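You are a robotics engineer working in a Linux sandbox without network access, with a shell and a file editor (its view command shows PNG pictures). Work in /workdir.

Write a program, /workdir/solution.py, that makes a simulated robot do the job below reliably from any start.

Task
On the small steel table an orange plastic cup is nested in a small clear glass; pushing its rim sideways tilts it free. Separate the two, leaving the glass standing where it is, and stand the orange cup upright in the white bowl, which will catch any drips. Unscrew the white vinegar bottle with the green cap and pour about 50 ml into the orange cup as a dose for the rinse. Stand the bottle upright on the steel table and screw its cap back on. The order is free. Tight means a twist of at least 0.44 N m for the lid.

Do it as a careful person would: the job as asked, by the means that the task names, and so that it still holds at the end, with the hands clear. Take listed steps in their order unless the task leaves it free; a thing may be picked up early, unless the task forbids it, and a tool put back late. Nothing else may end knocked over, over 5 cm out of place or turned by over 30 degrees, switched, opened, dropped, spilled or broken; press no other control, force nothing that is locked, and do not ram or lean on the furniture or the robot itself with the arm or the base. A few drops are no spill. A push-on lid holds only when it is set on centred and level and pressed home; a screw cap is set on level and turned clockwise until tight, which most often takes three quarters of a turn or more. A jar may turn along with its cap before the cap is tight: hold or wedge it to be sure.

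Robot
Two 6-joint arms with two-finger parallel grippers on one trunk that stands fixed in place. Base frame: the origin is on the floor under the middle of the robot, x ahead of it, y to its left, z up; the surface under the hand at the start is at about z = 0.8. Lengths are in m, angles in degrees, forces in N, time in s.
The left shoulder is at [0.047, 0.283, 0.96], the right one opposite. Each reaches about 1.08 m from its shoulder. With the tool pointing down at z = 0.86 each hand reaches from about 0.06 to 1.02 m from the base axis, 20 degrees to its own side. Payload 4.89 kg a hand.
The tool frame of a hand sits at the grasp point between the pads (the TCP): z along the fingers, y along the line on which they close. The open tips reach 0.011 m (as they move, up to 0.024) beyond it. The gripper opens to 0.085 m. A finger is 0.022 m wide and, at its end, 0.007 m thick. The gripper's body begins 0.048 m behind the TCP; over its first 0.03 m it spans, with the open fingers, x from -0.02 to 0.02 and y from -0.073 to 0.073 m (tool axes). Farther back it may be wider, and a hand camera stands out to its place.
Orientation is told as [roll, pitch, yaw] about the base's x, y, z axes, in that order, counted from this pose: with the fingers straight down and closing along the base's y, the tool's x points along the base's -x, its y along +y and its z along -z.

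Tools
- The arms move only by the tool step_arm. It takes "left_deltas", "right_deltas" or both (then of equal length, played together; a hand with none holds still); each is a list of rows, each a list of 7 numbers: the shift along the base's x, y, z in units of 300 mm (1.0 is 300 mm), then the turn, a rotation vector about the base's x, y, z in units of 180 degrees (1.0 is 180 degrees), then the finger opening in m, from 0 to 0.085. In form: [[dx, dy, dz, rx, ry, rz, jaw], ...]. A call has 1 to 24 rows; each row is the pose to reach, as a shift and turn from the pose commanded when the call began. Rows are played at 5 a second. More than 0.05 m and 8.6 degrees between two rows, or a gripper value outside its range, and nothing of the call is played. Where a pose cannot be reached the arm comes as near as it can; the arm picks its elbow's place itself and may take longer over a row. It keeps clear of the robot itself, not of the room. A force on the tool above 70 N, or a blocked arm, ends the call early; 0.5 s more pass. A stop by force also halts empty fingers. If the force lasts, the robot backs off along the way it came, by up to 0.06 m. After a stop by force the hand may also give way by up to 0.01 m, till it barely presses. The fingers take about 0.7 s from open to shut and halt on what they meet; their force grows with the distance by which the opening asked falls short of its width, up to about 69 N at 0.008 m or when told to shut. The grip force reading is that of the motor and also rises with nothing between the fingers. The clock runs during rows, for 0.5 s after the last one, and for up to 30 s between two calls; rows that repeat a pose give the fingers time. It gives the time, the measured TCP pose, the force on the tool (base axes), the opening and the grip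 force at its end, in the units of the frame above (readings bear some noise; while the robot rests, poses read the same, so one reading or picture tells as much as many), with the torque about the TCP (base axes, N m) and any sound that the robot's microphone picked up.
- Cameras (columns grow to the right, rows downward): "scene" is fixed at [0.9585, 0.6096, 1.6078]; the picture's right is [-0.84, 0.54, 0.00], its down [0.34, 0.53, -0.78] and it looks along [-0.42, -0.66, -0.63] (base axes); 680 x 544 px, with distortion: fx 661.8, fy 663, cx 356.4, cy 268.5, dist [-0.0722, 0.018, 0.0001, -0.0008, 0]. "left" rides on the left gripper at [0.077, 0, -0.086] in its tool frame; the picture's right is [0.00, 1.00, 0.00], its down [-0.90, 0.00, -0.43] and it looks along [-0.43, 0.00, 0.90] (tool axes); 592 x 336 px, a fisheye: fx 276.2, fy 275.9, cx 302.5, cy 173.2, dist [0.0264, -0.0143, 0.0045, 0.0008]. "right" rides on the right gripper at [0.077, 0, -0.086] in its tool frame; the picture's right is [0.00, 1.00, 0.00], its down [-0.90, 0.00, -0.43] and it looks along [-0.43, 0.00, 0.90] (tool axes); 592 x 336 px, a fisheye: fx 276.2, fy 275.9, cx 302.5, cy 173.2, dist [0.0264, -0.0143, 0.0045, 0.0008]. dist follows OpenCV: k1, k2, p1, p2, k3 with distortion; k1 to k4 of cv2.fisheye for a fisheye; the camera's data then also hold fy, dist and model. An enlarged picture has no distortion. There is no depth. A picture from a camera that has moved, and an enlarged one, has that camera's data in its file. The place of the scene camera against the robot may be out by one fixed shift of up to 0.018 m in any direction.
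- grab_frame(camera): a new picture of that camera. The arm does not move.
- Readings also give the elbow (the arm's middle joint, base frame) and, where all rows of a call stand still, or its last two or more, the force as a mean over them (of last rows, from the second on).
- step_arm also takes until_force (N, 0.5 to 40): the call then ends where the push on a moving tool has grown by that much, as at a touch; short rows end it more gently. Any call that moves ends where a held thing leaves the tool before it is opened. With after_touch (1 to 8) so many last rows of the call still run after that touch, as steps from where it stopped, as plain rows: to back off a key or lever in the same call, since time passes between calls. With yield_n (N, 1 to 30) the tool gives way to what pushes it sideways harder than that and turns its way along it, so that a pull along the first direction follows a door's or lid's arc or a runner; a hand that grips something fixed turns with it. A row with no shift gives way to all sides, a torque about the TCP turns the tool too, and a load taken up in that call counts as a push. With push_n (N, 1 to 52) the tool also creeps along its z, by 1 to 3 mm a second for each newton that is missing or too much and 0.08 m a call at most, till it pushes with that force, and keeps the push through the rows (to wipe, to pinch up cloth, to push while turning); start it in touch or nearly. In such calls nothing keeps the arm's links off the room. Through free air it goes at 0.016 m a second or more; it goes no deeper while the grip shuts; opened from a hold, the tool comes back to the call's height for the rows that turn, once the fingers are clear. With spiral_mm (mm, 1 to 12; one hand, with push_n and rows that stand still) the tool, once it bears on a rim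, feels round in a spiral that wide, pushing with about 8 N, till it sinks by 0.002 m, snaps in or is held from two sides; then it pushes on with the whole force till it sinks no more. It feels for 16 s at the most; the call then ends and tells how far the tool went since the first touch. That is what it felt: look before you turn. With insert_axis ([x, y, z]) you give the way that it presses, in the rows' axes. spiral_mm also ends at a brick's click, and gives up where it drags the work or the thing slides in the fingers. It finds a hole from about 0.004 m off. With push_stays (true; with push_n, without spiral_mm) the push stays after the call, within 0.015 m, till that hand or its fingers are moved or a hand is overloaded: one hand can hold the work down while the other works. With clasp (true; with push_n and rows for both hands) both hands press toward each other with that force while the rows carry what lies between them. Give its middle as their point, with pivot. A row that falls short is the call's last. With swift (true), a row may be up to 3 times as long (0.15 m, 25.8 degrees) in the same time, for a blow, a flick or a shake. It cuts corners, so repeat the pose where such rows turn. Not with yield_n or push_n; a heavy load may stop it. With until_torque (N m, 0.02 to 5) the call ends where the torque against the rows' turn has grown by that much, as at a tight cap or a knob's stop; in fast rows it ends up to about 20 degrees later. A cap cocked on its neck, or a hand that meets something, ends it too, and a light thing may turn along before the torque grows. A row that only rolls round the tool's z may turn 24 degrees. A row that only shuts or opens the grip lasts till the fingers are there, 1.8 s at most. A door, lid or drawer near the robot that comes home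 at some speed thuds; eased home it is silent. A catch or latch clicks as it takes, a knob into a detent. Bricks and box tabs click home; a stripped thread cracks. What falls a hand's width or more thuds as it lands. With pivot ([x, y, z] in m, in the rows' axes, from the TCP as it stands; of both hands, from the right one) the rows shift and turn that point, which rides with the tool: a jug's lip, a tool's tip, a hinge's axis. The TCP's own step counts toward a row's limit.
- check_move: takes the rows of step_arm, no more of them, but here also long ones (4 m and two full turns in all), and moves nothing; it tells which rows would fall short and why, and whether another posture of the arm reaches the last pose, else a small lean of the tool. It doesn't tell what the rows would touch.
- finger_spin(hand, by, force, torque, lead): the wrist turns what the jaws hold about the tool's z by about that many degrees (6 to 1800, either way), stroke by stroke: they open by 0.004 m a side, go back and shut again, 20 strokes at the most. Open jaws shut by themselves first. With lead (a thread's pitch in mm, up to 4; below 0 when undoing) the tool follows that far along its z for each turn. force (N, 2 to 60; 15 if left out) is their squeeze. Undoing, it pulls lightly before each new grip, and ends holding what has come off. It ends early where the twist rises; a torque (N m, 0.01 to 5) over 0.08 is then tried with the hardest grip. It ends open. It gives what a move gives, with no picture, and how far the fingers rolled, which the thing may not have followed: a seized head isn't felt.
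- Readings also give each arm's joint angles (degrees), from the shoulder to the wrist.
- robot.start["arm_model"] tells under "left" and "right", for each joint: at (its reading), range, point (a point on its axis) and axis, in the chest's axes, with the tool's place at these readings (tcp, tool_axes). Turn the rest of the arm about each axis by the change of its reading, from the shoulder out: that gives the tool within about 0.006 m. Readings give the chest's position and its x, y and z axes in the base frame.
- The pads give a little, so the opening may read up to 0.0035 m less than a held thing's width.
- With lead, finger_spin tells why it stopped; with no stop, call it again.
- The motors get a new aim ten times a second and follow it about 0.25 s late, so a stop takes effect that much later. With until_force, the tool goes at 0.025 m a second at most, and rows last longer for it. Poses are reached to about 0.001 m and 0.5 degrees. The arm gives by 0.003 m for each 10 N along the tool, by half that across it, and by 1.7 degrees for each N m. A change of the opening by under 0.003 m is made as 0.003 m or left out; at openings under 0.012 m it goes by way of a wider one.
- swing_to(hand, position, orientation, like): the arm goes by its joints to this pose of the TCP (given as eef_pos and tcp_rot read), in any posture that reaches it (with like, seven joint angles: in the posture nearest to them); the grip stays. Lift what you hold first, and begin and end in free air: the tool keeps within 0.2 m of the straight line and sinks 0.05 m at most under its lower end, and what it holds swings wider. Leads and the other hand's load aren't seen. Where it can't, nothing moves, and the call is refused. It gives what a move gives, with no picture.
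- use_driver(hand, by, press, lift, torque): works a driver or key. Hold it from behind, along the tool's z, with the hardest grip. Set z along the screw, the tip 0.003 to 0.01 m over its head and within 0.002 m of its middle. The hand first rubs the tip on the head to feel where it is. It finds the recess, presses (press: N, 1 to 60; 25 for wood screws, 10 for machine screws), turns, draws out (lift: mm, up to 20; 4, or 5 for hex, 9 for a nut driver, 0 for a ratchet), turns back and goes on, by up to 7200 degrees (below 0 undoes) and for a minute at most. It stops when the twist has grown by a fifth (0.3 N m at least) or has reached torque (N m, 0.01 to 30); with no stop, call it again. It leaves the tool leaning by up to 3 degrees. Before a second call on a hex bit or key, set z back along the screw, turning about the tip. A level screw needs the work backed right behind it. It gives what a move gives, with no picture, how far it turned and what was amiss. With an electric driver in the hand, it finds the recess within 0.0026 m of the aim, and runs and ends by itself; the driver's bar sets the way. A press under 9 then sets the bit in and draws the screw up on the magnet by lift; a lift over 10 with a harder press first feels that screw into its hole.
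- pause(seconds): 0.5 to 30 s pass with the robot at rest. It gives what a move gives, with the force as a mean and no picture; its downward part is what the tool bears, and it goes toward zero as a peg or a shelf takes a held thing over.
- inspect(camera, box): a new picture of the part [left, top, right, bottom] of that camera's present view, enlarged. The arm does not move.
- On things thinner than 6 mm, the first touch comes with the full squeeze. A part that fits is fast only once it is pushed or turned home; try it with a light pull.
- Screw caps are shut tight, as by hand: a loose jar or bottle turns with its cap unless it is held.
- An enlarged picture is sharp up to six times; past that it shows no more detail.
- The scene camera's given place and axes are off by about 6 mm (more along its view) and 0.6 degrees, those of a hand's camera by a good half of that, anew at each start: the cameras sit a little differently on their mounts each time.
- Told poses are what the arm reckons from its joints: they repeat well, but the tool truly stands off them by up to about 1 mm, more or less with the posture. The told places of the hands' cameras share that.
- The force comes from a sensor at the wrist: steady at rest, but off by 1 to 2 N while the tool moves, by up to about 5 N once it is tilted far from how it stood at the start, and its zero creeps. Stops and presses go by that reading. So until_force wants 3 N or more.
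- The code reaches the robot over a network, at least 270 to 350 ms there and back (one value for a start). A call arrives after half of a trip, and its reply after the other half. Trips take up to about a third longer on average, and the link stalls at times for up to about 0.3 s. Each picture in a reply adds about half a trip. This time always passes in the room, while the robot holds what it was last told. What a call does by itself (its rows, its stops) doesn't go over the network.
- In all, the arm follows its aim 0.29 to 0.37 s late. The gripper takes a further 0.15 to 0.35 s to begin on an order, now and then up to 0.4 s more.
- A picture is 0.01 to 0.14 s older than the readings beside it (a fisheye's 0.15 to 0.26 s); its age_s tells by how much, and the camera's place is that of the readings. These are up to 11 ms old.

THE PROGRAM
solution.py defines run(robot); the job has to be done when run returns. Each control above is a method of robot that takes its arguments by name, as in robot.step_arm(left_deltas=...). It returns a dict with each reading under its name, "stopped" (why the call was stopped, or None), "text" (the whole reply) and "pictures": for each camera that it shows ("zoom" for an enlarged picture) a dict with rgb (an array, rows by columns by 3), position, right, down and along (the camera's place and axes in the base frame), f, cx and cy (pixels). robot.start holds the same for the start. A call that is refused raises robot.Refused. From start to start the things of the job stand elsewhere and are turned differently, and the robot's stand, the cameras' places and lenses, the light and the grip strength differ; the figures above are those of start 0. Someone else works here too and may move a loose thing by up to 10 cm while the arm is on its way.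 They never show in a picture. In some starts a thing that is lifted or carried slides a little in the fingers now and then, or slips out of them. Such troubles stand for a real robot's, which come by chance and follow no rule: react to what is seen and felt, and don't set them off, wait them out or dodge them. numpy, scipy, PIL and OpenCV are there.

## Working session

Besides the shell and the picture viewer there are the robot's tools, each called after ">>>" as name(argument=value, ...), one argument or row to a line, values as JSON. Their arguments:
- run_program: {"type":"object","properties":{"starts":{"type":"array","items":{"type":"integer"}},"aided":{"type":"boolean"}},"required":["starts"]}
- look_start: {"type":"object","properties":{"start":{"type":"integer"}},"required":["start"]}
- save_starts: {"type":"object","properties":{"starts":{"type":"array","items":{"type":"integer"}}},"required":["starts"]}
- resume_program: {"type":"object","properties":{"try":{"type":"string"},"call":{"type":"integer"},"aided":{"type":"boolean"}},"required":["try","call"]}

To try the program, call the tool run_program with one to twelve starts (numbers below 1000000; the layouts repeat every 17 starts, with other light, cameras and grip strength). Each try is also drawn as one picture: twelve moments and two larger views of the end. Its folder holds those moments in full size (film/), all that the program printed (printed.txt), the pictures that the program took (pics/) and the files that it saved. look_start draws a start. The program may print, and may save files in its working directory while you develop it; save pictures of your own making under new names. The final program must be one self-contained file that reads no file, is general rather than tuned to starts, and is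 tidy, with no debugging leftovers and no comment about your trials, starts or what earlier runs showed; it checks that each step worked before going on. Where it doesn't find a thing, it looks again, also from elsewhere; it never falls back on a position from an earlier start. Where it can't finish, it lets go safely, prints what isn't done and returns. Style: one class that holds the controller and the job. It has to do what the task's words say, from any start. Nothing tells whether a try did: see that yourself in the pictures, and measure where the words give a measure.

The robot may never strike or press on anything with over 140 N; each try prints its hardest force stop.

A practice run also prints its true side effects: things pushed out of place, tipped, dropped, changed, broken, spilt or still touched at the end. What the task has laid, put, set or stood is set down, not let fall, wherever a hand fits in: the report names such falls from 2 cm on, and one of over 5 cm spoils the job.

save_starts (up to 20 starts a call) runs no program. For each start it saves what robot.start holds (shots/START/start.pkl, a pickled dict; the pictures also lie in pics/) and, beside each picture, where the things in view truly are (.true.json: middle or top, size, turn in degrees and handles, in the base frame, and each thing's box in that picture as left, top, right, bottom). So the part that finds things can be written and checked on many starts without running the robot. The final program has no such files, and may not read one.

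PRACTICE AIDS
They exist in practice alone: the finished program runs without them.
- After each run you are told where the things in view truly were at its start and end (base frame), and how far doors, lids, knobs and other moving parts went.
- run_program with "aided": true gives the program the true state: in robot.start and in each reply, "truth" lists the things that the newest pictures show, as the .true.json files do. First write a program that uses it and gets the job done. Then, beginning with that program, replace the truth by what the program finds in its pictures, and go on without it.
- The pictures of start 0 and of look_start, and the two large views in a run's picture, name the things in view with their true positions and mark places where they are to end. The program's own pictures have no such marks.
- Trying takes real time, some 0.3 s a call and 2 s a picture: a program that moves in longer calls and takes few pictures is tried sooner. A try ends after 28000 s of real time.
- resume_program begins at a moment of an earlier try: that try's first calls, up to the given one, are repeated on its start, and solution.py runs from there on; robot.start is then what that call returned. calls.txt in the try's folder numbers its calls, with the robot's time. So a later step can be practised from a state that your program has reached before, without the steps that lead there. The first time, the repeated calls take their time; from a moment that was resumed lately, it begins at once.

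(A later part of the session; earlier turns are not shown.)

```bash
cd /workdir; sed -n 1,340p dev/p4_job.py
```

```text
    # ------------------------------------------------------------ things in the hands

    def carry(self, hand, name, origin, axis):
        """Note that a hand holds a thing, whose reference point and axis are given in the tool frame."""
        self.holding[hand] = name
        self.held[name] = origin, axis
        self.load[hand] = stack_balls(origin, axis, dict(cup=CUP_BALLS, bottle=BOTTLE_BALLS, cap=CAP_BALLS)[name])

    def take(self, hand, name, place, axis=UP):
        p, rot = self.pose(hand)
        self.bias.pop(name, None)
        self.carry(hand, name, (place - p) @ rot, axis @ rot)

    def grip(self, hand, name, opening):
        self.set_jaw(hand, opening)
        if not self.holds(hand, name):
            self.set_jaw(hand, min(opening + 0.03, OPEN))
            raise RuntimeError(f'the {name} is not between the fingers')

    def release(self, hand, opening=OPEN):
        self.held.pop(self.holding[hand], None)
        self.holding[hand], self.load[hand] = None, ()
        self.set_jaw(hand, opening)

    def set_down(self, hand, opening):
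        """Lower the held thing until it meets the table, and let go of it."""
        if not self.feel(hand, self.aim[hand][0] - 0.035 * UP, force=4 if self.holding[hand] != 'bottle' else 7, speed=0.012):
            raise RuntimeError(f'the {self.holding[hand]} does not meet the table')
        self.release(hand, opening)

    def placing(self, name, place, rot):
        """The tool pose, close to the axes rot, that has a held thing upright at a place."""
        origin, axis = self.held[name]
        rot = righted(rot, axis)
        return place - rot @ origin, rot

    def seen_in_hand(self, hand, name, mark):
        """Where a mark on a held thing is now, given where it was (both in the tool frame); None if it is not seen.

        The mark is the middle of the cup's rim, of the bottle's collar or of the cap.
        """
        p, rot = self.pose(hand)
        centre, up = p + rot @ mark, rot @ self.held[name][1]
        if name == 'bottle':
            view = self.picture(hand, centre, 0.036)
            found = [collar_middle(view, outline) for outline in blobs(view, 'green', 2000, 9)]
        else:
            if name == 'cup':
                view = self.picture(hand, centre - 0.03 * up, 0.062)
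                fits = [fit_outline(view, outline, CUP, centre, up) for outline in blobs(view, 'orange', 15000, 9)]
            else:
                view = self.picture(hand, centre, 0.036)
                middle, side = project(view, centre + np.outer([0, 0.012], rot[:, 1]))[:, 0]
                arcs = [outline[np.abs(outline[:, 0] - middle) < side - middle] for outline in blobs(view, 'green', 15000, 9)]
                fits = [fit_outline(view, arc, CAP, centre, up) for arc in arcs if len(arc) > 100]
            found = [place for place, _, borne in fits if borne > 0.45]
        found = [(place - p) @ rot for place in found]
        found = [seen for seen in found if np.linalg.norm(seen - mark) < 0.022 and abs(seen[1] - mark[1]) < 0.008]
        return min(found, key=lambda seen: np.linalg.norm(seen - mark), default=None)

    def check_hold(self, hand, name):
        """Make sure that the hand still holds the thing, and see how far it has slid since the first such look."""
        if not self.holds(hand, name):
            raise RuntimeError(f'the {name} has slipped out of the fingers')
        origin, axis = self.held[name]
        rise = COLLAR_HEIGHT * (name == 'bottle')
        mark = origin + rise * axis
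        seen = self.seen_in_hand(hand, name, mark + self.bias.get(name, 0.0))
        if seen is None:
            return False
        slide = (seen - self.bias.setdefault(name, seen - mark) - mark) * (1, 0, 1)
        if name == 'bottle':
            axis = unit(axis + 0.8 * (slide - (slide @ axis) * axis) / (COLLAR_HEIGHT - GRIP_HEIGHT))
        self.carry(hand, name, mark + slide - rise * axis, axis)
        return True

    # ------------------------------------------------------------ the cup

    def plan_cup(self):
        """The hand that moves the cup, and its axes as it takes it."""
        options = []
        for hand, (dip, roll) in itertools.product(HANDS, [(90, 0), *itertools.product((80, 70, 60), (0, 180))]):
            rots = np.array([pointing(azimuth, dip, roll) for azimuth in range(0, 360, 15)])
            (first, first_risk), (last, last_risk) = (self.cup_stations(hand, rots, name) for name in ('cup', 'bowl'))
            cost = (np.nan_to_num(np.abs(first[:, None] - last).sum(-1), nan=1e6) / 2 + 6 * (90 - dip)
                    + (first_risk + self.effort(hand, first) / 4)[:, None] + last_risk).min(1)
            options.append((cost.min(), hand, rots[cost.argmin()]))
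        cost, *plan = min(options, key=lambda option: option[0])
        if cost >= 1e6:
            raise RuntimeError('neither hand reaches both the cup and the bowl')
        return plan

    def cup_stations(self, hand, rots, name):
        """Joint sets for holding the cup where a thing stands, with each of these tool axes, and their risk."""
        p = at_height(self.place[name], STOOD_RIM_Z) + np.outer([0, 0.045, 0.09], UP)
        q = arm_joints(hand, p, rots[:, None], 1)
        gap = self.gaps(hand, q, ('cup', 'glass', 'bowl' if self.rim_z == STOOD_RIM_Z else name, name), OPEN, (),
                        self.parked_balls(OTHER[hand])).min(1)
        return q[:, 0], np.where(gap > 0.008, 6000 * np.maximum(0.035 - gap, 0), 1e6)

    def reach_cup(self):
        """Bring open fingers round the cup's rim, following the cup if it is moved meanwhile; gives the hand."""
        for _ in range(4):
            hand, rot = self.plan_cup()
            self.calibrate(hand)
            self.park(OTHER[hand])
            self.jaw[hand] = OPEN
            self.travel(hand, (self.place['cup'] + 0.075 * UP, rot), wrist=1, rest=2)
            expected = self.place['cup']
            if self.spot(hand, 'cup', 0.02):
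                self.line(hand, self.place['cup'] + 0.035 * UP, speed=0.08, rest=2)
                if (self.spot(hand, 'cup', 0.008) and not self.feel(hand, self.place['cup'] - 0.003 * UP, force=5)
                        and self.spot(hand, 'cup', 0.006)):
                    return hand
                self.line(hand, at_height(self.aim[hand][0], NESTED_RIM_Z + 0.075), speed=0.08)
            elif self.place['cup'] is expected:
                self.locate(hand, 'cup')
        raise RuntimeError('the fingers did not get round the cup')

    def take_cup(self):
        """Grip the cup, push its rim sideways so that it tilts free of the glass, and lift it."""
        hand = self.reach_cup()
        self.grip(hand, 'cup', 0.057)
        rim = self.place.pop('cup')
        self.take(hand, 'cup', rim)
        self.check_hold(hand, 'cup')
        p, rot = self.aim[hand]
        if self.rim_z == NESTED_RIM_Z:
            self.place['glass'] = rim
            tilt = turn(np.cross(UP, rot[:, 1]), 4.0)
            heel = rim - CUP_HEIGHT * UP + CUP[1][1] * rot[:, 1]
            self.line(hand, heel + tilt @ (p - heel), tilt @ rot, speed=0.01, spin=6)
        self.line(hand, p + 0.025 * UP, rot, speed=0.03, spin=6, rest=0)
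        self.line(hand, at_height(p, STOOD_RIM_Z + 0.085), speed=0.06, rest=2)
        self.check_hold(hand, 'cup')

    def hold_over_bowl(self, hand):
        """Bring the cup to where the bowl is seen under it."""
        self.glance(['bowl', 'bottle'])
        for attempt in range(6):
            over = at_height(self.place['bowl'], STOOD_RIM_Z + 0.08)
            upright = righted(self.aim[hand][1], self.held['cup'][1])
            rots = np.array([turn(UP, angle) @ upright for angle in range(-165, 166, 15)])
            q, risk = self.cup_stations(hand, rots, 'bowl')
            rot = rots[np.argmin(self.effort(hand, q) + risk)]
            self.travel(hand, self.placing('cup', over, rot), level=True, speed=0.12, rest=2)
            if self.spot(hand, 'bowl', 0.015):
                return
            if apart(self.place['bowl'], over) < 0.001:
                aside = over + 0.05 * (1 + attempt) * UP - 0.05 * at_height(rot[:, 0], 0)
                self.travel(hand, self.placing('cup', aside, rot), level=True, speed=0.12, rest=2)
                self.spot(hand, 'bowl', 0.015)
        raise RuntimeError('the bowl is not under the cup')

    def stand_cup(self):
        hand, = (hand for hand in HANDS if self.holding[hand] == 'cup')
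        self.hold_over_bowl(hand)
        self.check_hold(hand, 'cup')
        rim, rot = at_height(self.place['bowl'], STOOD_RIM_Z), self.aim[hand][1]
        self.line(hand, *self.placing('cup', rim + 0.06 * UP, rot), speed=0.06, rest=0)
        self.feel(hand, self.placing('cup', rim - 0.008 * UP, rot)[0], force=4)
        self.check_hold(hand, 'cup')
        p, rot = self.pose(hand)
        if (p + rot @ self.held['cup'][0])[2] > STOOD_RIM_Z + 0.008:
            self.line(hand, at_height(p, STOOD_RIM_Z + 0.085), speed=0.06)
            raise RuntimeError('the cup does not reach the floor of the bowl')
        self.release(hand)
        self.place['cup'], self.rim_z = rim, STOOD_RIM_Z
        self.line(hand, p + 0.075 * UP, speed=0.08, rest=2)
        if not self.spot(hand, 'cup', 0.02) or apart(self.place['cup'], self.place['bowl']) > 0.015:
            raise RuntimeError('the cup does not stand in the bowl')
        self.to_do.remove(STAND_CUP)

    # ------------------------------------------------------------ taking and opening the bottle

    def tippings(self, wrist, rot, foot):
        """Clear ways to tip the bottle over the cup, best first: (cost, azimuth, tool axes before, joints before).

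        rot are any tool axes with the bottle vertical, and foot is the middle of its foot in the tool frame.
        """
        axis = rot.T @ UP
        scene = dict(jaw=0.064, load=stack_balls(foot, axis, BOTTLE_BALLS), other=self.parked_balls(HELPER))
        facing = np.degrees(np.arctan2(rot[1, 2], rot[0, 2]))
        sides = np.array([-110, -90, -70, -50, 50, 70, 90, 110])
        found = []
        for towards in range(0, 360, 15):
            uprights = np.array([turn(UP, towards + side - facing) @ rot for side in sides])
            p, rots = pour_poses(self.place['cup'], towards, uprights, foot + MOUTH_HEIGHT * axis, TILTS)
            room = self.path_gap(HOLDER, (p, rots), wrist, ignore=('bottle', 'cup', 'bowl', 'table'), **scene)
            for k in np.flatnonzero(room > 0.012):
                if self.path_gap(HOLDER, (p[k], rots[k]), wrist, ignore=('bottle',), **scene) > 0.005:
                    q = arm_joints(HOLDER, p[k], rots[k], wrist)
                    cost = (4000 * max(0.045 - room[k], 0) + 1.5 * abs(abs(sides[k]) - 90)
                            + np.ptp(q[:, :5], axis=0).sum() / 4 + 2 * max(35 - np.abs(q[:, 4]).min(), 0))
                    found.append((cost, towards, uprights[k], q[0]))
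        return sorted(found, key=lambda way: way[0])

    def cap_axes(self, hand, place, other):
        """Tool axes, pointing down, for work on the cap of a bottle at a place, and the hand's least clearance there.

        other are the balls of the other arm.
        """
        rots, _ = overhead((90,), range(0, 360, 20))
        p = at_height(place, CAP_Z + 0.012) + np.outer([0, 0.03, 0.06], UP)
        q = arm_joints(hand, p, rots[:, None], 1)
        roll = np.nan_to_num(np.abs(q[:, 0, 5]))
        return rots[roll.argmin()], self.gaps(hand, q[roll < 160], ('bottle',), 0.056, (), other).min()

    def plan_bottle(self, place):
        """The wrist's posture and the tool axes for taking a bottle at a place from the side; None if there are none."""
        grip = at_height(place, TABLE_Z + GRIP_HEIGHT)
        scene = dict(ignore=('bottle',), other=self.parked_balls(HELPER))
        options = []
        for wrist, dip in itertools.product((-1, 1), (5, 12)):
            rots = np.array([pointing(azimuth, dip) for azimuth in range(-180, 180, 10)])
            inwards = np.array([0.11, 0.07, 0.035, 0, 0, 0])[:, None] * rots[:, None, :, 2]
            p = grip - inwards + np.outer([0, 0, 0, 0, 0.05, 0.10], UP)
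            q = arm_joints(HOLDER, p, rots[:, None], wrist)
            room = self.path_gap(HOLDER, (p, rots[:, None]), wrist, jaw=OPEN, load=(), **scene)
            usable = [k for k in np.flatnonzero(room > 0.01)
                      if self.cap_axes(HELPER, place, padded(*robot_balls(HOLDER, q[k, 3], 0.064)))[1] > 0.012]
            ways = self.tippings(wrist, rots[0], -GRIP_HEIGHT * UP @ rots[0]) if usable else []
            for k in usable if ways else ():
                costs = [way[0] + np.abs(way[3] - q[k, -1]).sum() / 3 for way in ways]
                cost = (min(costs) + 5000 * max(0.04 - room[k], 0) + 2 * max(35 - np.abs(q[k, :, 4]).min(), 0) + 5 * dip)
                options.append((cost, wrist, rots[k], q[k, 3], ways[np.argmin(costs)][3]))
        for _, wrist, rot, holding, before in sorted(options, key=lambda option: option[0])[:8]:
            load = stack_balls(-GRIP_HEIGHT * UP @ rot, UP @ rot, BOTTLE_BALLS)
            _, cost = self.cap_stations(self.cap_places(place), padded(*robot_balls(HOLDER, holding, 0.064, load)))
            if (cost < 150).sum() > 3 and self.route(HOLDER, (grip + 0.03 * UP, rot), arm_chain(HOLDER, before)[:2], wrist,
                                                     True, 60, jaw=0.064, load=load, **scene) is not None:
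                return wrist, rot
        return None

    def better_place(self):
        """A free place, not far from the bottle, where the two hands can work on it."""
        places = level_grid(self.table, TABLE_HALF - 0.07, 0.05, CAP_Z).reshape(-1, 3)
        room = np.min([distance_to(thing, places - (CAP_Z - TABLE_Z) * UP) for thing in self.things(('bottle',))], axis=0)
        away = np.linalg.norm(places - self.place['bottle'], axis=1)
        cost = away + np.linalg.norm((places - self.table)[:, :2], axis=1) + 2 * np.maximum(0.1 - room, 0)
        for k in [k for k in np.argsort(cost) if room[k] > 0.06 and away[k] > 0.05][:12]:
            if self.plan_bottle(places[k]) is not None:
                return places[k]
        raise RuntimeError('there is no place where the two hands can work on the bottle')

    def move_bottle(self):
        """Carry the shut bottle by its cap, close over the table, to a better place."""
        goal = self.better_place()
        hand = max(HANDS, key=lambda hand: min(0.04, *(self.cap_axes(hand, place, self.parked_balls(OTHER[hand]))[1]
                                                       for place in (self.place['bottle'], goal))))
        self.calibrate(hand)
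        self.park(OTHER[hand])
        self.over_cap(hand)
        self.onto_cap(hand)
        self.grip(hand, 'cap', 0.026)
        self.take(hand, 'bottle', at_height(self.place['bottle'], TABLE_Z))
        self.line(hand, self.aim[hand][0] + 0.02 * UP, speed=0.04)
        self.travel(hand, self.placing('bottle', at_height(goal, TABLE_Z + 0.02), self.aim[hand][1]), level=True,
                    ignore=('bottle',), speed=0.08)
        self.place['bottle'] = goal
        self.set_down(hand, 0.056)
        self.line(hand, at_height(goal, CAP_Z + 0.07), speed=0.08, rest=2)
        if not self.spot(hand, 'bottle', 0.02):
            raise RuntimeError('the bottle does not stand where it was put')

    def take_bottle(self):
        """Grip the standing bottle from the side, with the other hand looking on from above."""
        for _ in range(4):
            self.glance(['bottle', 'bowl', 'cup'])
            plan = self.plan_bottle(self.place['bottle'])
            if plan is None:
                self.move_bottle()
                continue
            wrist, rot = plan
            self.calibrate(HELPER)
            self.park(HELPER)
            grip = at_height(self.place['bottle'], TABLE_Z + GRIP_HEIGHT)
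            self.jaw[HOLDER] = OPEN
            self.travel(HOLDER, (grip - 0.11 * rot[:, 2], rot), wrist=wrist)
            above, _ = self.cap_axes(HELPER, grip, self.balls(HOLDER))
            self.travel(HELPER, (at_height(grip, CAP_Z + 0.07), above), wrist=1, rest=2)
            if not self.spot(HELPER, 'bottle', 0.012):
                continue
            grip = at_height(self.place['bottle'], TABLE_Z + GRIP_HEIGHT)
            self.line(HOLDER, grip - 0.055 * rot[:, 2], speed=0.08)
            if self.spot(HELPER, 'bottle', 0.003) and not self.feel(HOLDER, grip, force=6) and self.spot(HELPER, 'bottle', 0.004):
                self.grip_bottle()
                return
            self.line(HOLDER, grip - 0.11 * rot[:, 2], speed=0.08)
        raise RuntimeError('the fingers did not get round the bottle')

    def grip_bottle(self):
        self.set_jaw(HOLDER, 0.072)
        self.grip(HOLDER, 'bottle', 0.054)
        self.take(HOLDER, 'bottle', at_height(self.place['bottle'], TABLE_Z))
        self.grip_axes = self.aim[HOLDER][1]

    def spin(self, by, force, torque):
        """Turn the cap with the helping hand, following its thread; gives the reply."""
        reply = self.call('finger_spin', hand=HELPER, by=by, force=force, torque=torque, lead=3 * np.sign(by))
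        self.aim[HELPER] = self.pose(HELPER)
        return reply

    def over_cap(self, hand):
        """Bring a hand, pointing down, over the cap on the bottle."""
        rot, _ = self.cap_axes(hand, self.place['bottle'], self.balls(OTHER[hand]))
        self.jaw[hand] = 0.056
        self.travel(hand, (at_height(self.place['bottle'], CAP_Z + 0.06), rot), wrist=1, rest=2)
        if not self.spot(hand, 'bottle', 0.015):
            raise RuntimeError('the cap is not seen under the hand')
        self.line(hand, at_height(self.place['bottle'], CAP_Z + 0.045), speed=0.06, rest=0)

    def onto_cap(self, hand):
        """Lower the open fingers round the cap on the bottle."""
        if self.feel(hand, at_height(self.place['bottle'], CAP_Z + 0.012), force=6):
            raise RuntimeError('the fingers met the cap on their way down')

    def unscrew(self):
        self.over_cap(HELPER)
        self.take(HOLDER, 'bottle', at_height(self.place['bottle'], TABLE_Z))
        self.onto_cap(HELPER)
        for force, torque in ((30, 1.5), (45, 2.0), (60, 3.0)):
            if 'come off' in self.spin(-720, force, torque)['text']:
                break
        else:
            raise RuntimeError('the cap does not come off')
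        self.jaw[HELPER] = self.width(HELPER) - 0.004
        self.cap = 'held'
        self.take(HELPER, 'cap', self.pose(HELPER)[0] - 0.012 * UP)
        self.place['bottle'] = at_height(self.place['bottle'], TABLE_Z + COLLAR_HEIGHT)
        if self.feel(HELPER, self.aim[HELPER][0] + 0.035 * UP, force=8):
            raise RuntimeError('the cap still hangs on the bottle')
        self.check_hold(HELPER, 'cap')
        self.check_hold(HOLDER, 'bottle')

    def cap_stations(self, places, other):
        """The best axes of the helping hand for holding the cap at each of these places, and their cost."""
        rots, _ = overhead((90,), range(0, 360, 30))
        q = arm_joints(HELPER, places[:, None, None] + np.outer([0.012, 0.07, 0.13], UP), rots[:, None], 1)
        gap = self.gaps(HELPER, q, ('table', 'cap'), 0.06, (), other).min(-1)
```

```bash
cd /workdir; sed -n 341,700p dev/p4_job.py; cat dev/p9_log.py
```

```text
        cost = self.effort(HELPER, q[:, :, 0]) / 4 + np.where(gap > 0.008, 5000 * np.maximum(0.04 - gap, 0), 1e6)
        return rots[cost.argmin(1)], cost.min(1)

    def cap_places(self, bottle):
        """Places on the table, away from its edges, where the cap of a bottle at a place might be put."""
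        places = level_grid(self.table, TABLE_HALF - 0.06, 0.026, LAID_CAP_Z).reshape(-1, 3)
        return places[np.abs(np.linalg.norm((places - bottle)[:, :2], axis=1) - 0.19) < 0.09]

    def lay_cap(self):
        """Set the cap down on a free part of the table, out of the way of the pour."""
        hand = HELPER
        self.glance(['cup', 'bowl'])
        places = self.cap_places(self.place['bottle'])
        rots, cost = self.cap_stations(places, self.balls(HOLDER))
        cost += 500 * np.linalg.norm((places - self.place['bottle'])[:, :2], axis=1)
        cost += 1500 * np.maximum(0.1 - (TABLE_HALF - np.abs(places - self.table)[:, :2]).min(1), 0)
        for _, towards, upright, _ in self.ways_to_pour()[:1]:
            self.tipping = towards, upright
            middles, radii = self.balls(HOLDER, arm_joints(HOLDER, *self.tip_path(TILTS), self.wrist(HOLDER)))
            room = (np.linalg.norm(places[:, None, None] - middles, axis=-1) - radii).min((1, 2))
            cost += 8000 * np.maximum(0.075 - room, 0)
        if cost.min() >= 1e6:
            raise RuntimeError('there is no free place for the cap')
        place, rot = places[cost.argmin()], rots[cost.argmin()]
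        self.travel(hand, self.placing('cap', place + 0.035 * UP, rot), level=True, speed=0.12)
        self.check_hold(hand, 'cap')
        self.line(hand, *self.placing('cap', place + 0.012 * UP, rot), speed=0.04, rest=0)
        self.set_down(hand, 0.06)
        self.cap, self.place['cap'] = 'loose', place
        self.line(hand, at_height(self.aim[hand][0], LAID_CAP_Z + 0.07), speed=0.08, rest=2)
        if not self.spot(hand, 'cap', 0.02):
            raise RuntimeError('the cap does not lie where it was put')

    def fetch_cap(self):
        """Take the cap from the table, centred and level in the fingers."""
        hand = HELPER
        self.glance(['cap'])
        for _ in range(4):
            expected = self.place['cap']
            (rot,), (cost,) = self.cap_stations(expected[None], self.balls(HOLDER))
            if cost >= 1e6:
                raise RuntimeError('the cap lies out of reach')
            self.jaw[hand] = 0.06
            self.travel(hand, (expected + 0.07 * UP, rot), wrist=1, rest=2)
            if self.spot(hand, 'cap', 0.02):
                self.line(hand, self.place['cap'] + 0.045 * UP, speed=0.06, rest=2)
                if (self.spot(hand, 'cap', 0.008) and not self.feel(hand, self.place['cap'] + 0.0125 * UP, force=5)
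                        and self.spot(hand, 'cap', 0.004)):
                    break
                self.line(hand, at_height(self.aim[hand][0], LAID_CAP_Z + 0.07), speed=0.08)
            elif self.place['cap'] is expected:
                self.locate(hand, 'cap')
        else:
            raise RuntimeError('the fingers did not get round the cap')
        self.grip(hand, 'cap', 0.031)
        self.take(hand, 'cap', self.place.pop('cap'))
        self.carry(hand, 'cap', self.held['cap'][0] * (1, 0, 1), self.held['cap'][1])
        self.cap = 'held'
        self.line(hand, self.aim[hand][0] + 0.02 * UP, speed=0.06, rest=2)
        self.check_hold(hand, 'cap')

    # ------------------------------------------------------------ pouring

    def ways_to_pour(self):
        hand = HOLDER
        foot, axis = self.held['bottle']
        ways = self.tippings(self.wrist(hand), righted(self.aim[hand][1], axis), foot)
        return sorted(ways, key=lambda way: way[0] + np.abs(way[3] - self.joints(hand)).sum() / 3)

    def watching_pose(self, towards, postures):
        """A pose of the helping hand that shows its camera the inside of the cup, clear of the pouring arm."""
        hand = HELPER
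        offset, axes = self.mount[hand]
        sight = axes @ np.array([0.0, -np.sin(0.30), np.cos(0.30)])
        in_tool = np.stack([np.cross(axes[:, 0], sight), axes[:, 0], sight], -1)
        choices = np.array(list(itertools.product(range(-120, 121, 20), range(0, 360, 30), (0.19, 0.23, 0.28))))
        looks = np.array([pointing(towards + side + 180, 60, roll) for side, roll, _ in choices])
        rot = looks @ in_tool.T
        p = self.place['cup'] - 0.012 * UP - choices[:, 2:] * looks[..., 2] - rot @ offset
        q = arm_joints(hand, p, rot, 1)
        middles, radii = self.balls(HOLDER, postures)
        gap = self.gaps(hand, q, ('bottle',), other=(middles.reshape(-1, 3), np.tile(radii, len(postures))))
        over_cup = np.linalg.norm((p - self.place['cup'])[:, :2], axis=1) < 0.07
        cost = (self.effort(hand, q) / 4 + 5000 * np.maximum(0.04 - gap, 0) + 800 * choices[:, 2] + 100 * over_cup
                + np.abs(choices[:, 0]) / 3 + np.where(gap > 0.015, 0, 1e6))
        return (p[cost.argmin()], rot[cost.argmin()]) if cost.min() < 1e6 else None

    def tip_path(self, tilts):
        foot, axis = self.held['bottle']
        towards, upright = self.tipping
        return pour_poses(self.place['cup'], towards, righted(upright, axis), foot + MOUTH_HEIGHT * axis, np.asarray(tilts, float))

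    def tip(self, tilt, spin=18.0):
        p, rot = self.tip_path(np.linspace(self.tilt, tilt, int(abs(tilt - self.tilt) / 4) + 2)[1:])
        start = tuple(part[None] for part in self.aim[HOLDER])
        self.tilt = tilt
        self.follow(HOLDER, joined(start, (p, rot)), speed=0.08, spin=spin, rest=0)

    def bring_bottle(self):
        """Lift the bottle, hold it upright beside the bowl, and put the other hand where it looks into the cup."""
        hand = HOLDER
        self.park(HELPER)
        for _ in range(4):
            self.glance(['cup', 'bowl'])
            ways = self.ways_to_pour()
            if self.tilt is None:
                self.line(hand, self.aim[hand][0] + 0.03 * UP, speed=0.04)
                self.tilt = 0.0
                self.check_hold(hand, 'bottle')
            for _, towards, upright, _ in ways[:25]:
                self.tipping = towards, upright
                p, rot = self.tip_path(TILTS)
                watch = self.watching_pose(towards, arm_joints(hand, p, rot, self.wrist(hand)))
                path = watch and self.route(hand, self.aim[hand], (p[0], rot[0]), self.wrist(hand), True, 100, ignore=('bottle',))
                if path is not None:
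                    break
            else:
                raise RuntimeError('there is no room to pour')
            self.follow(hand, path, speed=0.1, spin=25)
            self.check_hold(hand, 'bottle')
            self.travel(HELPER, watch, ignore=('bottle',), rest=2)
            view = self.picture(HELPER, self.place['cup'] - 0.012 * UP, 0.058)
            seen = self.sight(view, 'cup', 0.015)
            if seen is not None:
                self.place['cup'] = seen['place']
                return view
            self.note([self.picture(HELPER)], ['cup', 'bowl'])
            self.park(HELPER)
        raise RuntimeError('the cup is not where it is looked for')

    def gauge(self):
        """Look how much is in the cup."""
        view = self.picture(HELPER, self.place['cup'] - 0.012 * UP, 0.058)
        if not stands_still(view, self.dry_cup, self.place['cup']):
            raise RuntimeError('the cup has been moved')
        self.poured = liquid_in_cup(view, self.dry_cup, self.place['cup'])

    def let_run(self):
        """Tip the bottle until a thin stream runs, and keep it thin until the dose is all but in the cup."""
        seen, steady = [], self.now['time']
        for _ in range(200):
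            self.gauge()
            now = self.now['time']
            seen = [entry for entry in seen[:-1] if entry[0] > now - 1.5] + seen[-1:] + [(now, self.poured)]
            flow = np.polyfit(*np.transpose(seen), 1)[0] if len(seen) > 1 else 0.0
            if self.poured + self.RUN_ON * max(flow, 0.0) >= self.DOSE:
                return
            wanted = np.interp(self.poured, [25, 45], [3.5, 1.5])
            step = np.interp(self.tilt, [55, 78], [3.0, 1.4])
            if self.poured == 0:
                change = step
            elif now > steady + 1.5 and flow < wanted:
                change = step * (0.6 if flow < 0.5 else 0.3)
            elif now > steady + 0.5 and flow > 2 * wanted + 2:
                change = -0.5 * step
            else:
                self.call('pause', seconds=0.5)
                continue
            if self.tilt + change > TILTS[-1]:
                raise RuntimeError('the bottle has run dry')
            self.tip(self.tilt + change)
            steady = self.now['time']
        raise RuntimeError('the vinegar does not run')

    def pour(self):
        self.dry_cup = self.bring_bottle()
        self.tip(DRY_TILT)
        self.check_hold(HOLDER, 'bottle')
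        while self.poured < self.DOSE - 4:
            self.let_run()
            running = self.tilt
            self.tip(running - 8, spin=30)
            self.call('pause', seconds=1.5)
            self.gauge()
            if self.poured < self.DOSE - 4:
                self.tip(running - 1.5, spin=6)
        self.to_do.remove(POUR)

    def return_bottle(self):
        """Right the bottle, stand it where it stood, let it settle, and grip it again."""
        hand = HOLDER
        if self.tilt > 0:
            self.tip(0.0)
        self.park(HELPER)
        self.check_hold(hand, 'bottle')
        stand = at_height(self.place['bottle'], TABLE_Z)
        self.travel(hand, self.placing('bottle', stand + 0.03 * UP, self.grip_axes), level=True, ignore=('bottle',), speed=0.1, spin=25)
        self.check_hold(hand, 'bottle')
        self.line(hand, *self.placing('bottle', stand + 0.015 * UP, self.grip_axes), speed=0.04, rest=0)
        self.set_down(hand, 0.068)
        self.tilt = None
        self.set_jaw(hand, 0.08)
        self.line(hand, at_height(self.aim[hand][0], TABLE_Z + GRIP_HEIGHT), self.grip_axes, speed=0.03, spin=10)
        self.grip_bottle()

    # ------------------------------------------------------------ closing the bottle

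    def line_up_cap(self):
        """Hold the cap level and centred over the bottle's mouth."""
        hand = HELPER
        rot, _ = self.cap_axes(hand, self.place['bottle'], self.balls(HOLDER))
        self.travel(hand, self.placing('cap', at_height(self.place['bottle'], SEATED_CAP_Z + 0.055), rot), ignore=('bottle',), rest=2)
        for _ in range(5):
            before = self.aim[hand][0]
            if not self.check_hold(hand, 'cap') or not self.spot(HELPER, 'bottle', 0.02):
                raise RuntimeError('the cap and the neck are not both seen')
            goal = self.placing('cap', at_height(self.place['bottle'], SEATED_CAP_Z + 0.035), self.aim[hand][1])
            self.line(hand, goal[0] + (self.aim[hand][0] - self.pose(hand)[0]), goal[1], speed=0.04, spin=10, rest=2)
            if np.linalg.norm(self.aim[hand][0] - before) < 0.0008:
                return

    def cap_height(self):
        p, rot = self.pose(HELPER)
        return (p + rot @ self.held['cap'][0])[2]

    def seat_cap(self):
        hand = HELPER
        for _ in range(4):
            self.line_up_cap()
            over = self.aim[hand][0]
            self.line(hand, over - 0.014 * UP, speed=0.04, rest=0)
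            self.feel(hand, over - 0.039 * UP, force=5, speed=0.008)
            if self.cap_height() > SEATED_CAP_Z + 0.006:
                self.play(hand, *(np.array([part] * 3) for part in self.aim[hand]), push_n=8, spiral_mm=4)
            if self.cap_height() < SEATED_CAP_Z + 0.006:
                self.release(hand, 0.056)
                self.cap = 'on'
                return
            self.line(hand, over, speed=0.04)
        raise RuntimeError('the cap does not sit down on the neck')

    def tighten(self):
        hand = HELPER
        self.line(hand, at_height(self.place['bottle'], SEATED_CAP_Z + 0.011), righted(self.aim[hand][1], -UP), speed=0.02, spin=10)
        for _ in range(4):
            if 'torque asked' in self.spin(720, 30, 0.7)['text']:
                break
        else:
            raise RuntimeError('the cap does not get tight')
        self.jaw[hand] = 0.056
        self.line(hand, at_height(self.place['bottle'], CAP_Z + 0.06), speed=0.05, rest=2)
        self.place['bottle'] = at_height(self.place['bottle'], CAP_Z)
        if not self.spot(HELPER, 'bottle', 0.003):
            raise RuntimeError('the cap does not sit level on the bottle')
        self.to_do.remove(CLOSE_BOTTLE)

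    def leave_bottle(self):
        hand = HOLDER
        self.release(hand, 0.068)
        self.set_jaw(hand, OPEN)
        self.line(hand, self.aim[hand][0] - 0.11 * self.aim[hand][1][:, 2], speed=0.08)

    # ------------------------------------------------------------ the job

    def draw_back(self, hand):
        """Open an empty hand and take it away from whatever is close to it."""
        p, rot = self.aim[hand]
        if self.gaps(hand, self.joints(hand)[None], jaw=self.width(hand))[0] < 0.015:
            self.set_jaw(hand, min(max(self.jaw[hand], self.width(hand) + 0.02), OPEN))
            self.line(hand, p + 0.07 * UP if rot[2, 2] < -0.5 else p - 0.11 * rot[:, 2], speed=0.06)

    def lose(self, hand):
        """Note that the held thing has left the fingers; it is looked for under the hand."""
        name, (p, rot) = self.holding[hand], self.pose(hand)
        under = p + rot @ self.held[name][0]
        self.release(hand, self.jaw[hand])
        if name == 'bottle':
            self.place[name], self.tilt = at_height(under, self.place[name][2]), None
        elif name == 'cap':
            self.place[name], self.cap = at_height(under, LAID_CAP_Z), 'loose'
        else:
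            self.place[name], self.rim_z = at_height(under, TABLE_Z + CUP_HEIGHT), TABLE_Z + CUP_HEIGHT

    def recover(self):
        """After a step has gone wrong: right the bottle, see what the hands hold, and look where things are."""
        if self.tilt:
            self.tip(0.0)
        self.call('pause', seconds=1.5)
        for hand in (HELPER, HOLDER):
            name = self.holding[hand]
            if name is not None and not self.holds(hand, name):
                self.lose(hand)
            if self.holding[hand] is None:
                self.draw_back(hand)
        self.glance([name for name in ('cup', 'bowl', 'bottle', 'cap', 'mug') if name in self.place and name not in self.held])

    def next_step(self):
        """The step that comes next, by the state that things are in; None when all is done."""
        if not self.oriented:
            return self.get_bearings
        if STAND_CUP in self.to_do:
            return self.stand_cup if 'cup' in self.held else self.take_cup
        if CLOSE_BOTTLE not in self.to_do:
            return self.leave_bottle if 'bottle' in self.held else None
        if 'bottle' not in self.held:
            return self.take_bottle
        if POUR in self.to_do:
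            return dict(on=self.unscrew, held=self.lay_cap, loose=self.pour)[self.cap]
        if self.tilt is not None:
            return self.return_bottle
        return dict(loose=self.fetch_cap, held=self.seat_cap, on=self.tighten)[self.cap]

    def attempt(self, step, *arguments):
        """Run a step; tells whether it worked."""
        try:
            step(*arguments)
            return True
        except (RuntimeError, self.robot.Refused) as trouble:
            print(f"{step.__name__.replace('_', ' ')}: {trouble}")
            return False

    def work(self):
        failures = Counter()
        while (step := self.next_step()) is not None and failures[step.__name__] < 4:
            if not self.attempt(step):
                failures[step.__name__] += 1
                self.attempt(self.recover)
        self.park(HELPER)
        self.park(HOLDER, self.wrist(HOLDER))


def run(robot):
    VinegarDose(robot).work()


# ---- dev logging
import time as _time, traceback as _tb
np.set_printoptions(precision=4, suppress=True, linewidth=220)
_N = dict(bottle='cleaning vinegar bottle', cup='dosing cup', bowl='breakfast bowl', mug='breakfast cup', cap='lid', glass='small glass')
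_T0=_time.time()
RESUME = None
class Logged(VinegarDose):
    def __init__(s, robot):
        s.truth = {}; s.n = 0; s.depth = 0; s.upd(robot.start); super().__init__(robot)
    def upd(s, r):
        for t in r.get('truth', []):
            if t['name'] == 'lid' and t['centre'][0] > 0.8 and abs(t['centre'][2] - 1.11) < 0.03: continue
            old = s.truth.get(t['name'])
            short = {v: k for k, v in _N.items()}.get(t['name'])
            if old is not None and short and 'centre' in t:
                busy = getattr(s, 'busy', {}).get(short, -1)
                if busy < old['n'] - 1 and (np.linalg.norm(np.subtract(old['centre'], t['centre'])) > 0.004 or abs(old['tilt'] - t['tilt']) > 5):
                    s.say('!! moved', short, old['centre'], t['centre'], 'tilt', t['tilt'], 'since call', old['n'])
            s.truth[t['name']] = t; t['n'] = s.n
    def say(s, *a): print(f"[{s.n} {getattr(s,'now',{}).get('time',0):.0f} r{_time.time()-_T0:.0f}]" + ' ' * s.depth, *a, flush=True)
    def call(s, control, **k):
        r = super().call(control, **k); s.n += 1
        s.busy = dict(getattr(s, 'busy', {}), **{n: s.n for n in list(s.held) + (['cap'] if 'bottle' in s.held and s.cap == 'on' else [])}); s.upd(r)
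        if r.get('stopped') or r.get('heard'): s.say('  stop:' if not r.get('heard') and 'left the tool' not in str(r.get('stopped')) else '!! stop:', str(r.get('stopped'))[:100], '| heard:', r.get('heard'))
        if control in ('finger_spin', 'check_move') or 'spiral_mm' in k: s.say('  ', control, {a: b for a, b in r.items() if not a.startswith(('left', 'right', 'chest')) and a not in ('text', 'truth', 'pictures', 'stopped')}, r[HELPER + '_eef_pos'], r[HELPER + '_width'], s.truth.get('lid', {}).get('centre'), '| rolled', r.get('fingers rolled'))
        return r
    def tr(s, name):
        t = s.truth.get(_N[name])
        return None if t is None or t['n'] < s.n - 1 else t
    def sight(s, view, name, within=None):
        f = super().sight(view, name, within)
        if s.n:
            t = s.truth.get(_N[name])
            s.say('  see', name, view['camera'], within, 'none' if f is None else f"{f['place']} sc {f['score']:.2f} dz {1000*(f['free'][2]-f['place'][2]):.1f}" + ('' if t is None else f" err {np.round((f['place']-t['centre'])[:2]*1000,1)}"))
        return f
    def picture(s, *a, **k):
        s.last = super().picture(*a, **k); return s.last
    def dump(s, tag, **k):
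        import pickle
        v = dict(s.last); v['rgb'] = cv2.imencode('.png', v['rgb'])[1]
        pickle.dump(dict(view=v, truth={n: s.truth.get(m) for n, m in _N.items()}, n=s.n, now={a: b for a, b in s.now.items() if a not in ('pictures', 'truth')}, error=dict(s.error), place=dict(s.place), **k), open(f'd{s.n:03d}_{tag}.pkl', 'wb'))
    def next_step(s):
        import pickle
        state = {k: v for k, v in s.__dict__.items() if k not in ('robot', 'now', 'last')}
        pickle.dump(state, open(f's{s.n:03d}.pkl', 'wb')); return super().next_step()
    def seen_in_hand(s, hand, name, mark):
        r = super().seen_in_hand(hand, name, mark); s.dump(name, pose=s.pose(hand), held=s.held[name], seen=r); return r
    def check_hold(s, hand, name):
        r = super().check_hold(hand, name); o, a = s.held[name]; p, R = s.pose(hand); t = s.tr(name)
        c = p + R @ (o + dict(cup=-0.035, bottle=0.104, cap=0)[name] * a)
        s.say('  hold', name, r, f'w {s.width(hand):.4f}', np.round(o * 1000, 1), np.round(a, 3), f'tilt {np.degrees(np.arccos(min(1,(R@a)[2]))):.1f}',
              '' if t is None else f"err {np.round((c-t['centre'])*1000,1)} true tilt {t['tilt']} true in tool {np.round((t['centre']-p)@R*1000,1)}")
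        if t is not None:
            now = (t['centre'] - p) @ R; was = s.__dict__.setdefault('was', {}).get(name)
            if was is not None and was[0] == s.takes and np.linalg.norm(now - was[1]) > 0.0022: s.say('!! slid', name, np.round((now - was[1]) * 1000, 1), 'tilt', t['tilt'])
            s.was[name] = s.takes, now
        return r
    def take(s, *a, **k):
        s.takes = getattr(s, 'takes', 0) + 1; return super().take(*a, **k)
    def recover(s):
        s.say('!! recover'); super().recover(); s.picture('scene'); s.dump('recover')
        s.say('!! after', {k: (s.truth.get(m, {}).get('centre'), s.truth.get(m, {}).get('tilt'), s.truth.get(m, {}).get('n')) for k, m in _N.items() if k in ('cup', 'cap', 'bottle')})
    def fit_camera(s, camera, sightings, known=None):
        r = super().fit_camera(camera, sightings, known); s.say('  camera', camera, np.round(s.error[camera] * 1000, 1), f'miss {r*1000:.2f}'); return r
    def plan_cup(s):
        s.say('  table', s.table, s.truth.get('ware table', {}).get('top')); return super().plan_cup()
    def gauge(s):
        r = super().gauge(); s.dump('gauge', tilt=s.tilt, ml=s.poured); s.say(f"  t {s.now['time']:.1f} tilt {s.tilt:.1f} ml {s.poured:.1f} fz {s.now[HOLDER+'_contact_force'][2]} mean {s.now.get(HOLDER+'_mean force')} true tilt {s.truth[_N['bottle']]['tilt']}")
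def _wrap(name):
    def f(s, *a, **k):
        s.say(name, *[x for x in a if isinstance(x, str)]); s.depth += 1
        try: return getattr(super(Logged, s), name)(*a, **k)
        except Exception as e: s.say('!! raised', repr(e)[:160]); raise
        finally: s.depth -= 1
    f.__name__ = name; setattr(Logged, name, f)
for _n in 'get_bearings calibrate locate survey stand_cup reach_cup take_cup take_bottle unscrew bring_bottle pour return_bottle seat_cap line_up_cap tighten leave_bottle flip_wrist give_up lay_cap fetch_cap move_bottle'.split():
    if hasattr(VinegarDose, _n): _wrap(_n)
def run(robot):
    if RESUME:
        import pickle
        job = Logged.__new__(Logged); job.__dict__.update(pickle.load(open(RESUME, 'rb'))); job.robot = robot; job.now = robot.start
    else: job = Logged(robot)
    try: job.work()
    except Exception as e: print('CRASH', repr(e), [(f.name, f.lineno) for f in _tb.extract_tb(e.__traceback__) if f.name != 'f'])
    print('.' * 1900)
    print('END', job.to_do, f'poured {job.poured:.1f} t {job.now["time"]:.0f} calls {job.n} cpu {_time.process_time():.0f}')
```

```bash
cd /workdir; cat dev/mock.py; cat rep.sh; ls runs | tail -30; ./rep.sh 019 160 6 2>/dev/null | head -90
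```

```text
# kinematic mock: true places instead of pictures
import sys,pickle,json,time,traceback
for f in('p0_head','p1_vision','p2_arm'): exec(open(f'/workdir/dev/{f}.py').read())
exec(open('/workdir/dev/p3_ctl.py').read()+open('/workdir/dev/p4_job.py').read())
np.set_printoptions(precision=3,suppress=True,linewidth=200)
def layout(S):
    st=pickle.load(open(f'/workdir/shots/{S}/start.pkl','rb')); T={}
    for c in('scene','left','right'):
        for t in json.load(open(f'/workdir/shots/{S}/pics/000_{c}.true.json'))['things']: T.setdefault(t['name'],np.array(t.get('centre',t.get('top',[0,0,0])),float))
    P=dict(bottle=at_height(T['cleaning vinegar bottle'],CAP_Z),cup=at_height(T['dosing cup'],NESTED_RIM_Z),bowl=at_height(T['breakfast bowl'],BOWL_RIM[0]))
    if 'breakfast cup' in T: P['mug']=at_height(T['breakfast cup'],MUG_RIM[0])
    return st,T['ware table'],P
class Bot:
    class Refused(Exception): pass
    def __init__(s,st):
        s.start=st; s.r={k:v for k,v in st.items() if k!='pictures'}; s.rows=0; s.calls=0; s.cmd={}; s.job=None; s.mingap={}
        for h in HANDS: s.cmd[h]=(np.array(st[h+'_eef_pos']),Rotation.from_euler('xyz',st[h+'_tcp_rot'],degrees=True).as_matrix()@TOOL_DOWN)
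    def put(s,h,p,R,wrist=None):
        w=wrist or (1 if s.r[h+'_joint angles'][5]>0 else -1); q=arm_joints(h,p,R,w)
        if not np.isfinite(q).all() or (q<JOINT_LOW-5).any() or (q>JOINT_HIGH+5).any(): raise Exception(f'mock: {h} out of range {q} at {p}')
        s.cmd[h]=(p,R); s.r=dict(s.r); s.r[h+'_eef_pos']=list(p); s.r[h+'_tcp_rot']=list(Rotation.from_matrix(R@TOOL_DOWN).as_euler('xyz',degrees=True)); s.r[h+'_joint angles']=list(np.insert(q,2,0))
    def done(s,dt,**k):
        s.calls+=1; s.r=dict(s.r,time=s.r['time']+dt+0.85,stopped=None,text=''); s.r.update(k); return s.r
    def step_arm(s,left_deltas=None,right_deltas=None,**k):
        h='left' if left_deltas else 'right'; rows=np.array(left_deltas or right_deltas); assert 0<len(rows)<=24; p0,R0=s.cmd[h]; prev=np.zeros(7)
        for r in rows:
            assert np.linalg.norm(r[:3]-prev[:3])*0.3<=0.05,'row too long'
            assert np.degrees((Rotation.from_rotvec(r[3:6]*np.pi)*Rotation.from_rotvec(prev[3:6]*np.pi).inv()).magnitude())<=8.6,'turn too big'
            prev=r; s.put(h,p0+r[:3]*0.3,Rotation.from_rotvec(r[3:6]*np.pi).as_matrix()@R0)
        j=rows[-1,6]; s.r[h+'_width']={0.057:0.061,0.054:0.0635}.get(round(j,4),0.0347 if j<0.034 else j); s.rows+=len(rows)
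        return s.done(len(rows)*0.2)
    def pause(s,seconds): return s.done(seconds)
    def swing_to(s,hand,position,orientation,like):
        s.put(hand,np.array(position),Rotation.from_euler('xyz',orientation,degrees=True).as_matrix()@TOOL_DOWN,1 if like[5]>0 else -1); return s.done(4)
    def finger_spin(s,hand,by,**k):
        s.r[hand+'_width']=0.0347 if by<0 else 0.052; return s.done(20,text='come off torque asked')
class Mock(VinegarDose):
    def __init__(s,bot,tab,P): super().__init__(bot); s.P=P; s.tab=tab; s.vol=0; s.log=[]
    def picture(s,camera,middle=None,radius=None): s.robot.done(0); return s.camera_at(camera)
    def sight(s,view,name,within=None):
        if name=='cap': return dict(place=s.place['cap'],free=s.place['cap'],score=1,view=view)
        if name not in s.P: return None
        p=s.P[name] if name!='cup' or 'glass' not in s.place else at_height(s.P['bowl'],STOOD_RIM_Z)
        if name=='bottle' and s.cap!='on': p=at_height(p,0.985)
        if within and apart(p,s.place[name])>within: return None
        return dict(place=p,free=p,score=1,view=view)
    def seen_in_hand(s,hand,name,mark): return mark
    def feel(s,hand,p,force=6,speed=0.02):
        if force==7 or (force==4 and speed==0.012): s.line(hand,s.aim[hand][0]-0.015*UP); return True
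        return super().feel(hand,p,force,speed)
    def gauge(s):
        s.vol=min(52,s.vol+max(0,s.tilt-95)*3); s.poured=s.vol; s.call('pause',seconds=0)
    def plan_cup(s):
        r=super().plan_cup(); s.log.append(f'cup:{r[0][0]} lean {np.degrees(np.arccos(-r[1][2,2])):.0f}'); return r
    def plan_bottle(s,place):
        t=time.time(); r=super().plan_bottle(place)
        s.log.append(f'w{r[0]} az {np.degrees(np.arctan2(r[1][1,2],r[1][0,2])):.0f} dip {-np.degrees(np.arcsin(r[1][2,2])):.0f} ({time.time()-t:.1f}s)' if r else 'none')
        return r
    def follow(s,hand,path,**k):
        L=np.linalg.norm(np.diff(path[0],axis=0),axis=1).sum(); D=np.linalg.norm(path[0][0]-path[0][-1])
        if L>D+0.45: s.log.append(f'LONG {hand[0]} {s.holding[hand]} {L:.2f}/{D:.2f}')
        return super().follow(hand,path,**k)
    def better_place(s):
        r=super().better_place(); s.goal=r; s.log.append(f'MOVE {r[:2]}'); return r
    def set_down(s,hand,opening):
        if s.holding[hand]=='bottle' and opening==0.056: s.P['bottle']=s.goal
        super().set_down(hand,opening)
    def attempt(s,step,*a):
        step(*a); return True
    def lay_cap(s):
        super().lay_cap(); s.log.append(f"cap {s.place['cap'][:2]-s.place['bottle'][:2]}")
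    def bring_bottle(s):
        v=super().bring_bottle(); u=s.tipping[1]; s.log.append(f'to {s.tipping[0]} az {np.degrees(np.arctan2(u[1,2],u[0,2])):.0f}'); return v
def trial(S,seed=None,verbose=False):
    st,tab,P=layout(S); global find_table; find_table=lambda v:tab
    what=''
    if seed is not None:
        g=np.random.default_rng(seed); R=dict(bottle=0.033,cup=0.036,bowl=0.064,mug=0.05)
        while True:
            n=['bottle','cup','bowl'][g.integers(3)]; p=P[n]+heading(g.uniform(0,360))*g.uniform(0.05,0.1)
            if (np.abs(p-tab)[:2]<TABLE_HALF-R[n]).all() and all(apart(p,P[m])>R[n]+R[m]+0.02 for m in P if m!=n): break
        P[n]=p; what=n
    bot=Bot(st); m=Mock(bot,tab,P); t=time.time(); res='ok'
    try: m.work()
    except Exception as e:
        res='FAIL '+str(e)[:90]+' @ '+'>'.join(f.name for f in traceback.extract_tb(e.__traceback__)[3:6])
        if verbose: traceback.print_exc()
    print(S,seed,what,'B',P['bottle'][:2],'W',P['bowl'][:2],'C',P['cup'][:2],res,'|',' '.join(m.log),f'| t {bot.r["time"]:.0f} calls {bot.calls} cpu {time.time()-t:.0f}',flush=True)
    return res=='ok'
if __name__=='__main__':
    a=sys.argv[1:]
    if a[0]=='r':
        print(sum(trial(k%17,k) for k in range(int(a[1]),int(a[2]))))
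    elif a[0]=='v': trial(int(a[1])%17,int(a[1]) if len(a)>2 else None,True)
    else:
        for S in a: trial(int(S))
#!/bin/bash
# rep.sh NNN : short report of a run
for d in /workdir/runs/$1_start*; do echo "== $(basename $d) $(tail -1 $d/printed.txt | cut -c1-150)"; grep -E '!!|CRASH|^[a-z ]+: ' $d/printed.txt | uniq | cut -c1-${2:-170} | head -${3:-10}; done
014_start1
015_start0
015_start1
015_start2
015_start3
016_start0
016_start1
016_start2
016_start3
016_start5
016_start6
016_start7
016_start8
017_start0
017_start1
017_start2
017_start7
018_start2
019_start20
019_start21
019_start22
019_start23
019_start26
019_start27
019_start28
019_start29
019_start30
019_start31
019_start32
019_start33
== 019_start20 END ['pour the dose', 'stand the bottle up and screw its cap tight'] poured 0.0 t 302 calls 156 cpu 34
[69 132 r363]  !! raised RuntimeError('the fingers did not get round the bottle')
take bottle: the fingers did not get round the bottle
[69 132 r363] !! recover
[72 135 r374] !! after {'bottle': ([0.438, 0.035, 0.904], 0, 72), 'cup': ([0.568, 0.073, 0.839], 0, 72), 'cap': ([0.438, 0.035, 1.0], 0, 72)}
[96 183 r470]  !! raised RuntimeError('the fingers did not get round the bottle')
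take bottle: the fingers did not get round the bottle
== 019_start21 END ['pour the dose', 'stand the bottle up and screw its cap tight'] poured 0.0 t 354 calls 182 cpu 35
[96 178 r480]  !! raised RuntimeError('the fingers did not get round the bottle')
take bottle: the fingers did not get round the bottle
[96 178 r480] !! recover
[99 182 r487] !! after {'bottle': ([0.466, 0.11, 0.904], 0, 99), 'cup': ([0.454, -0.077, 0.839], 0, 99), 'cap': ([0.466, 0.11, 1.0], 0, 99)}
[123 233 r598]  !! raised RuntimeError('the fingers did not get round the bottle')
take bottle: the fingers did not get round the bottle
== 019_start22 END [] poured 56.3 t 369 calls 202 cpu 12
== 019_start23 END [] poured 53.8 t 375 calls 196 cpu 12
== 019_start26 END [] poured 60.3 t 393 calls 200 cpu 14
== 019_start27 END [] poured 53.3 t 371 calls 211 cpu 13
== 019_start28 END [] poured 52.3 t 368 calls 190 cpu 14
== 019_start29 END [] poured 60.8 t 391 calls 203 cpu 13
== 019_start30 END [] poured 55.3 t 366 calls 190 cpu 13
== 019_start31 END ['stand the bottle up and screw its cap tight'] poured 53.3 t 336 calls 206 cpu 14
[186 306 r1392]   !! raised RuntimeError('the cap and the neck are not both seen')
[186 306 r1392]  !! raised RuntimeError('the cap and the neck are not both seen')
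seat cap: the cap and the neck are not both seen
[186 306 r1392] !! recover
[189 309 r1403] !! after {'bottle': ([0.447, 0.206, 0.904], 0, 189), 'cup': ([0.601, 0.055, 0.839], 0, 189), 'cap': ([0.448, 0.208, 1.059], 0, 189)}
[191 312 r1409]   !! raised RuntimeError('the cap and the neck are not both seen')
== 019_start32 END [] poured 52.8 t 393 calls 204 cpu 12
[165 284 r1408]  !! slid bottle [-4.5 -0.6 -3.6] tilt 2
== 019_start33 END [] poured 50.4 t 399 calls 212 cpu 12
[194 332 r1409]   !! slid cap [ 0.   0.6 -3. ] tilt 0
```

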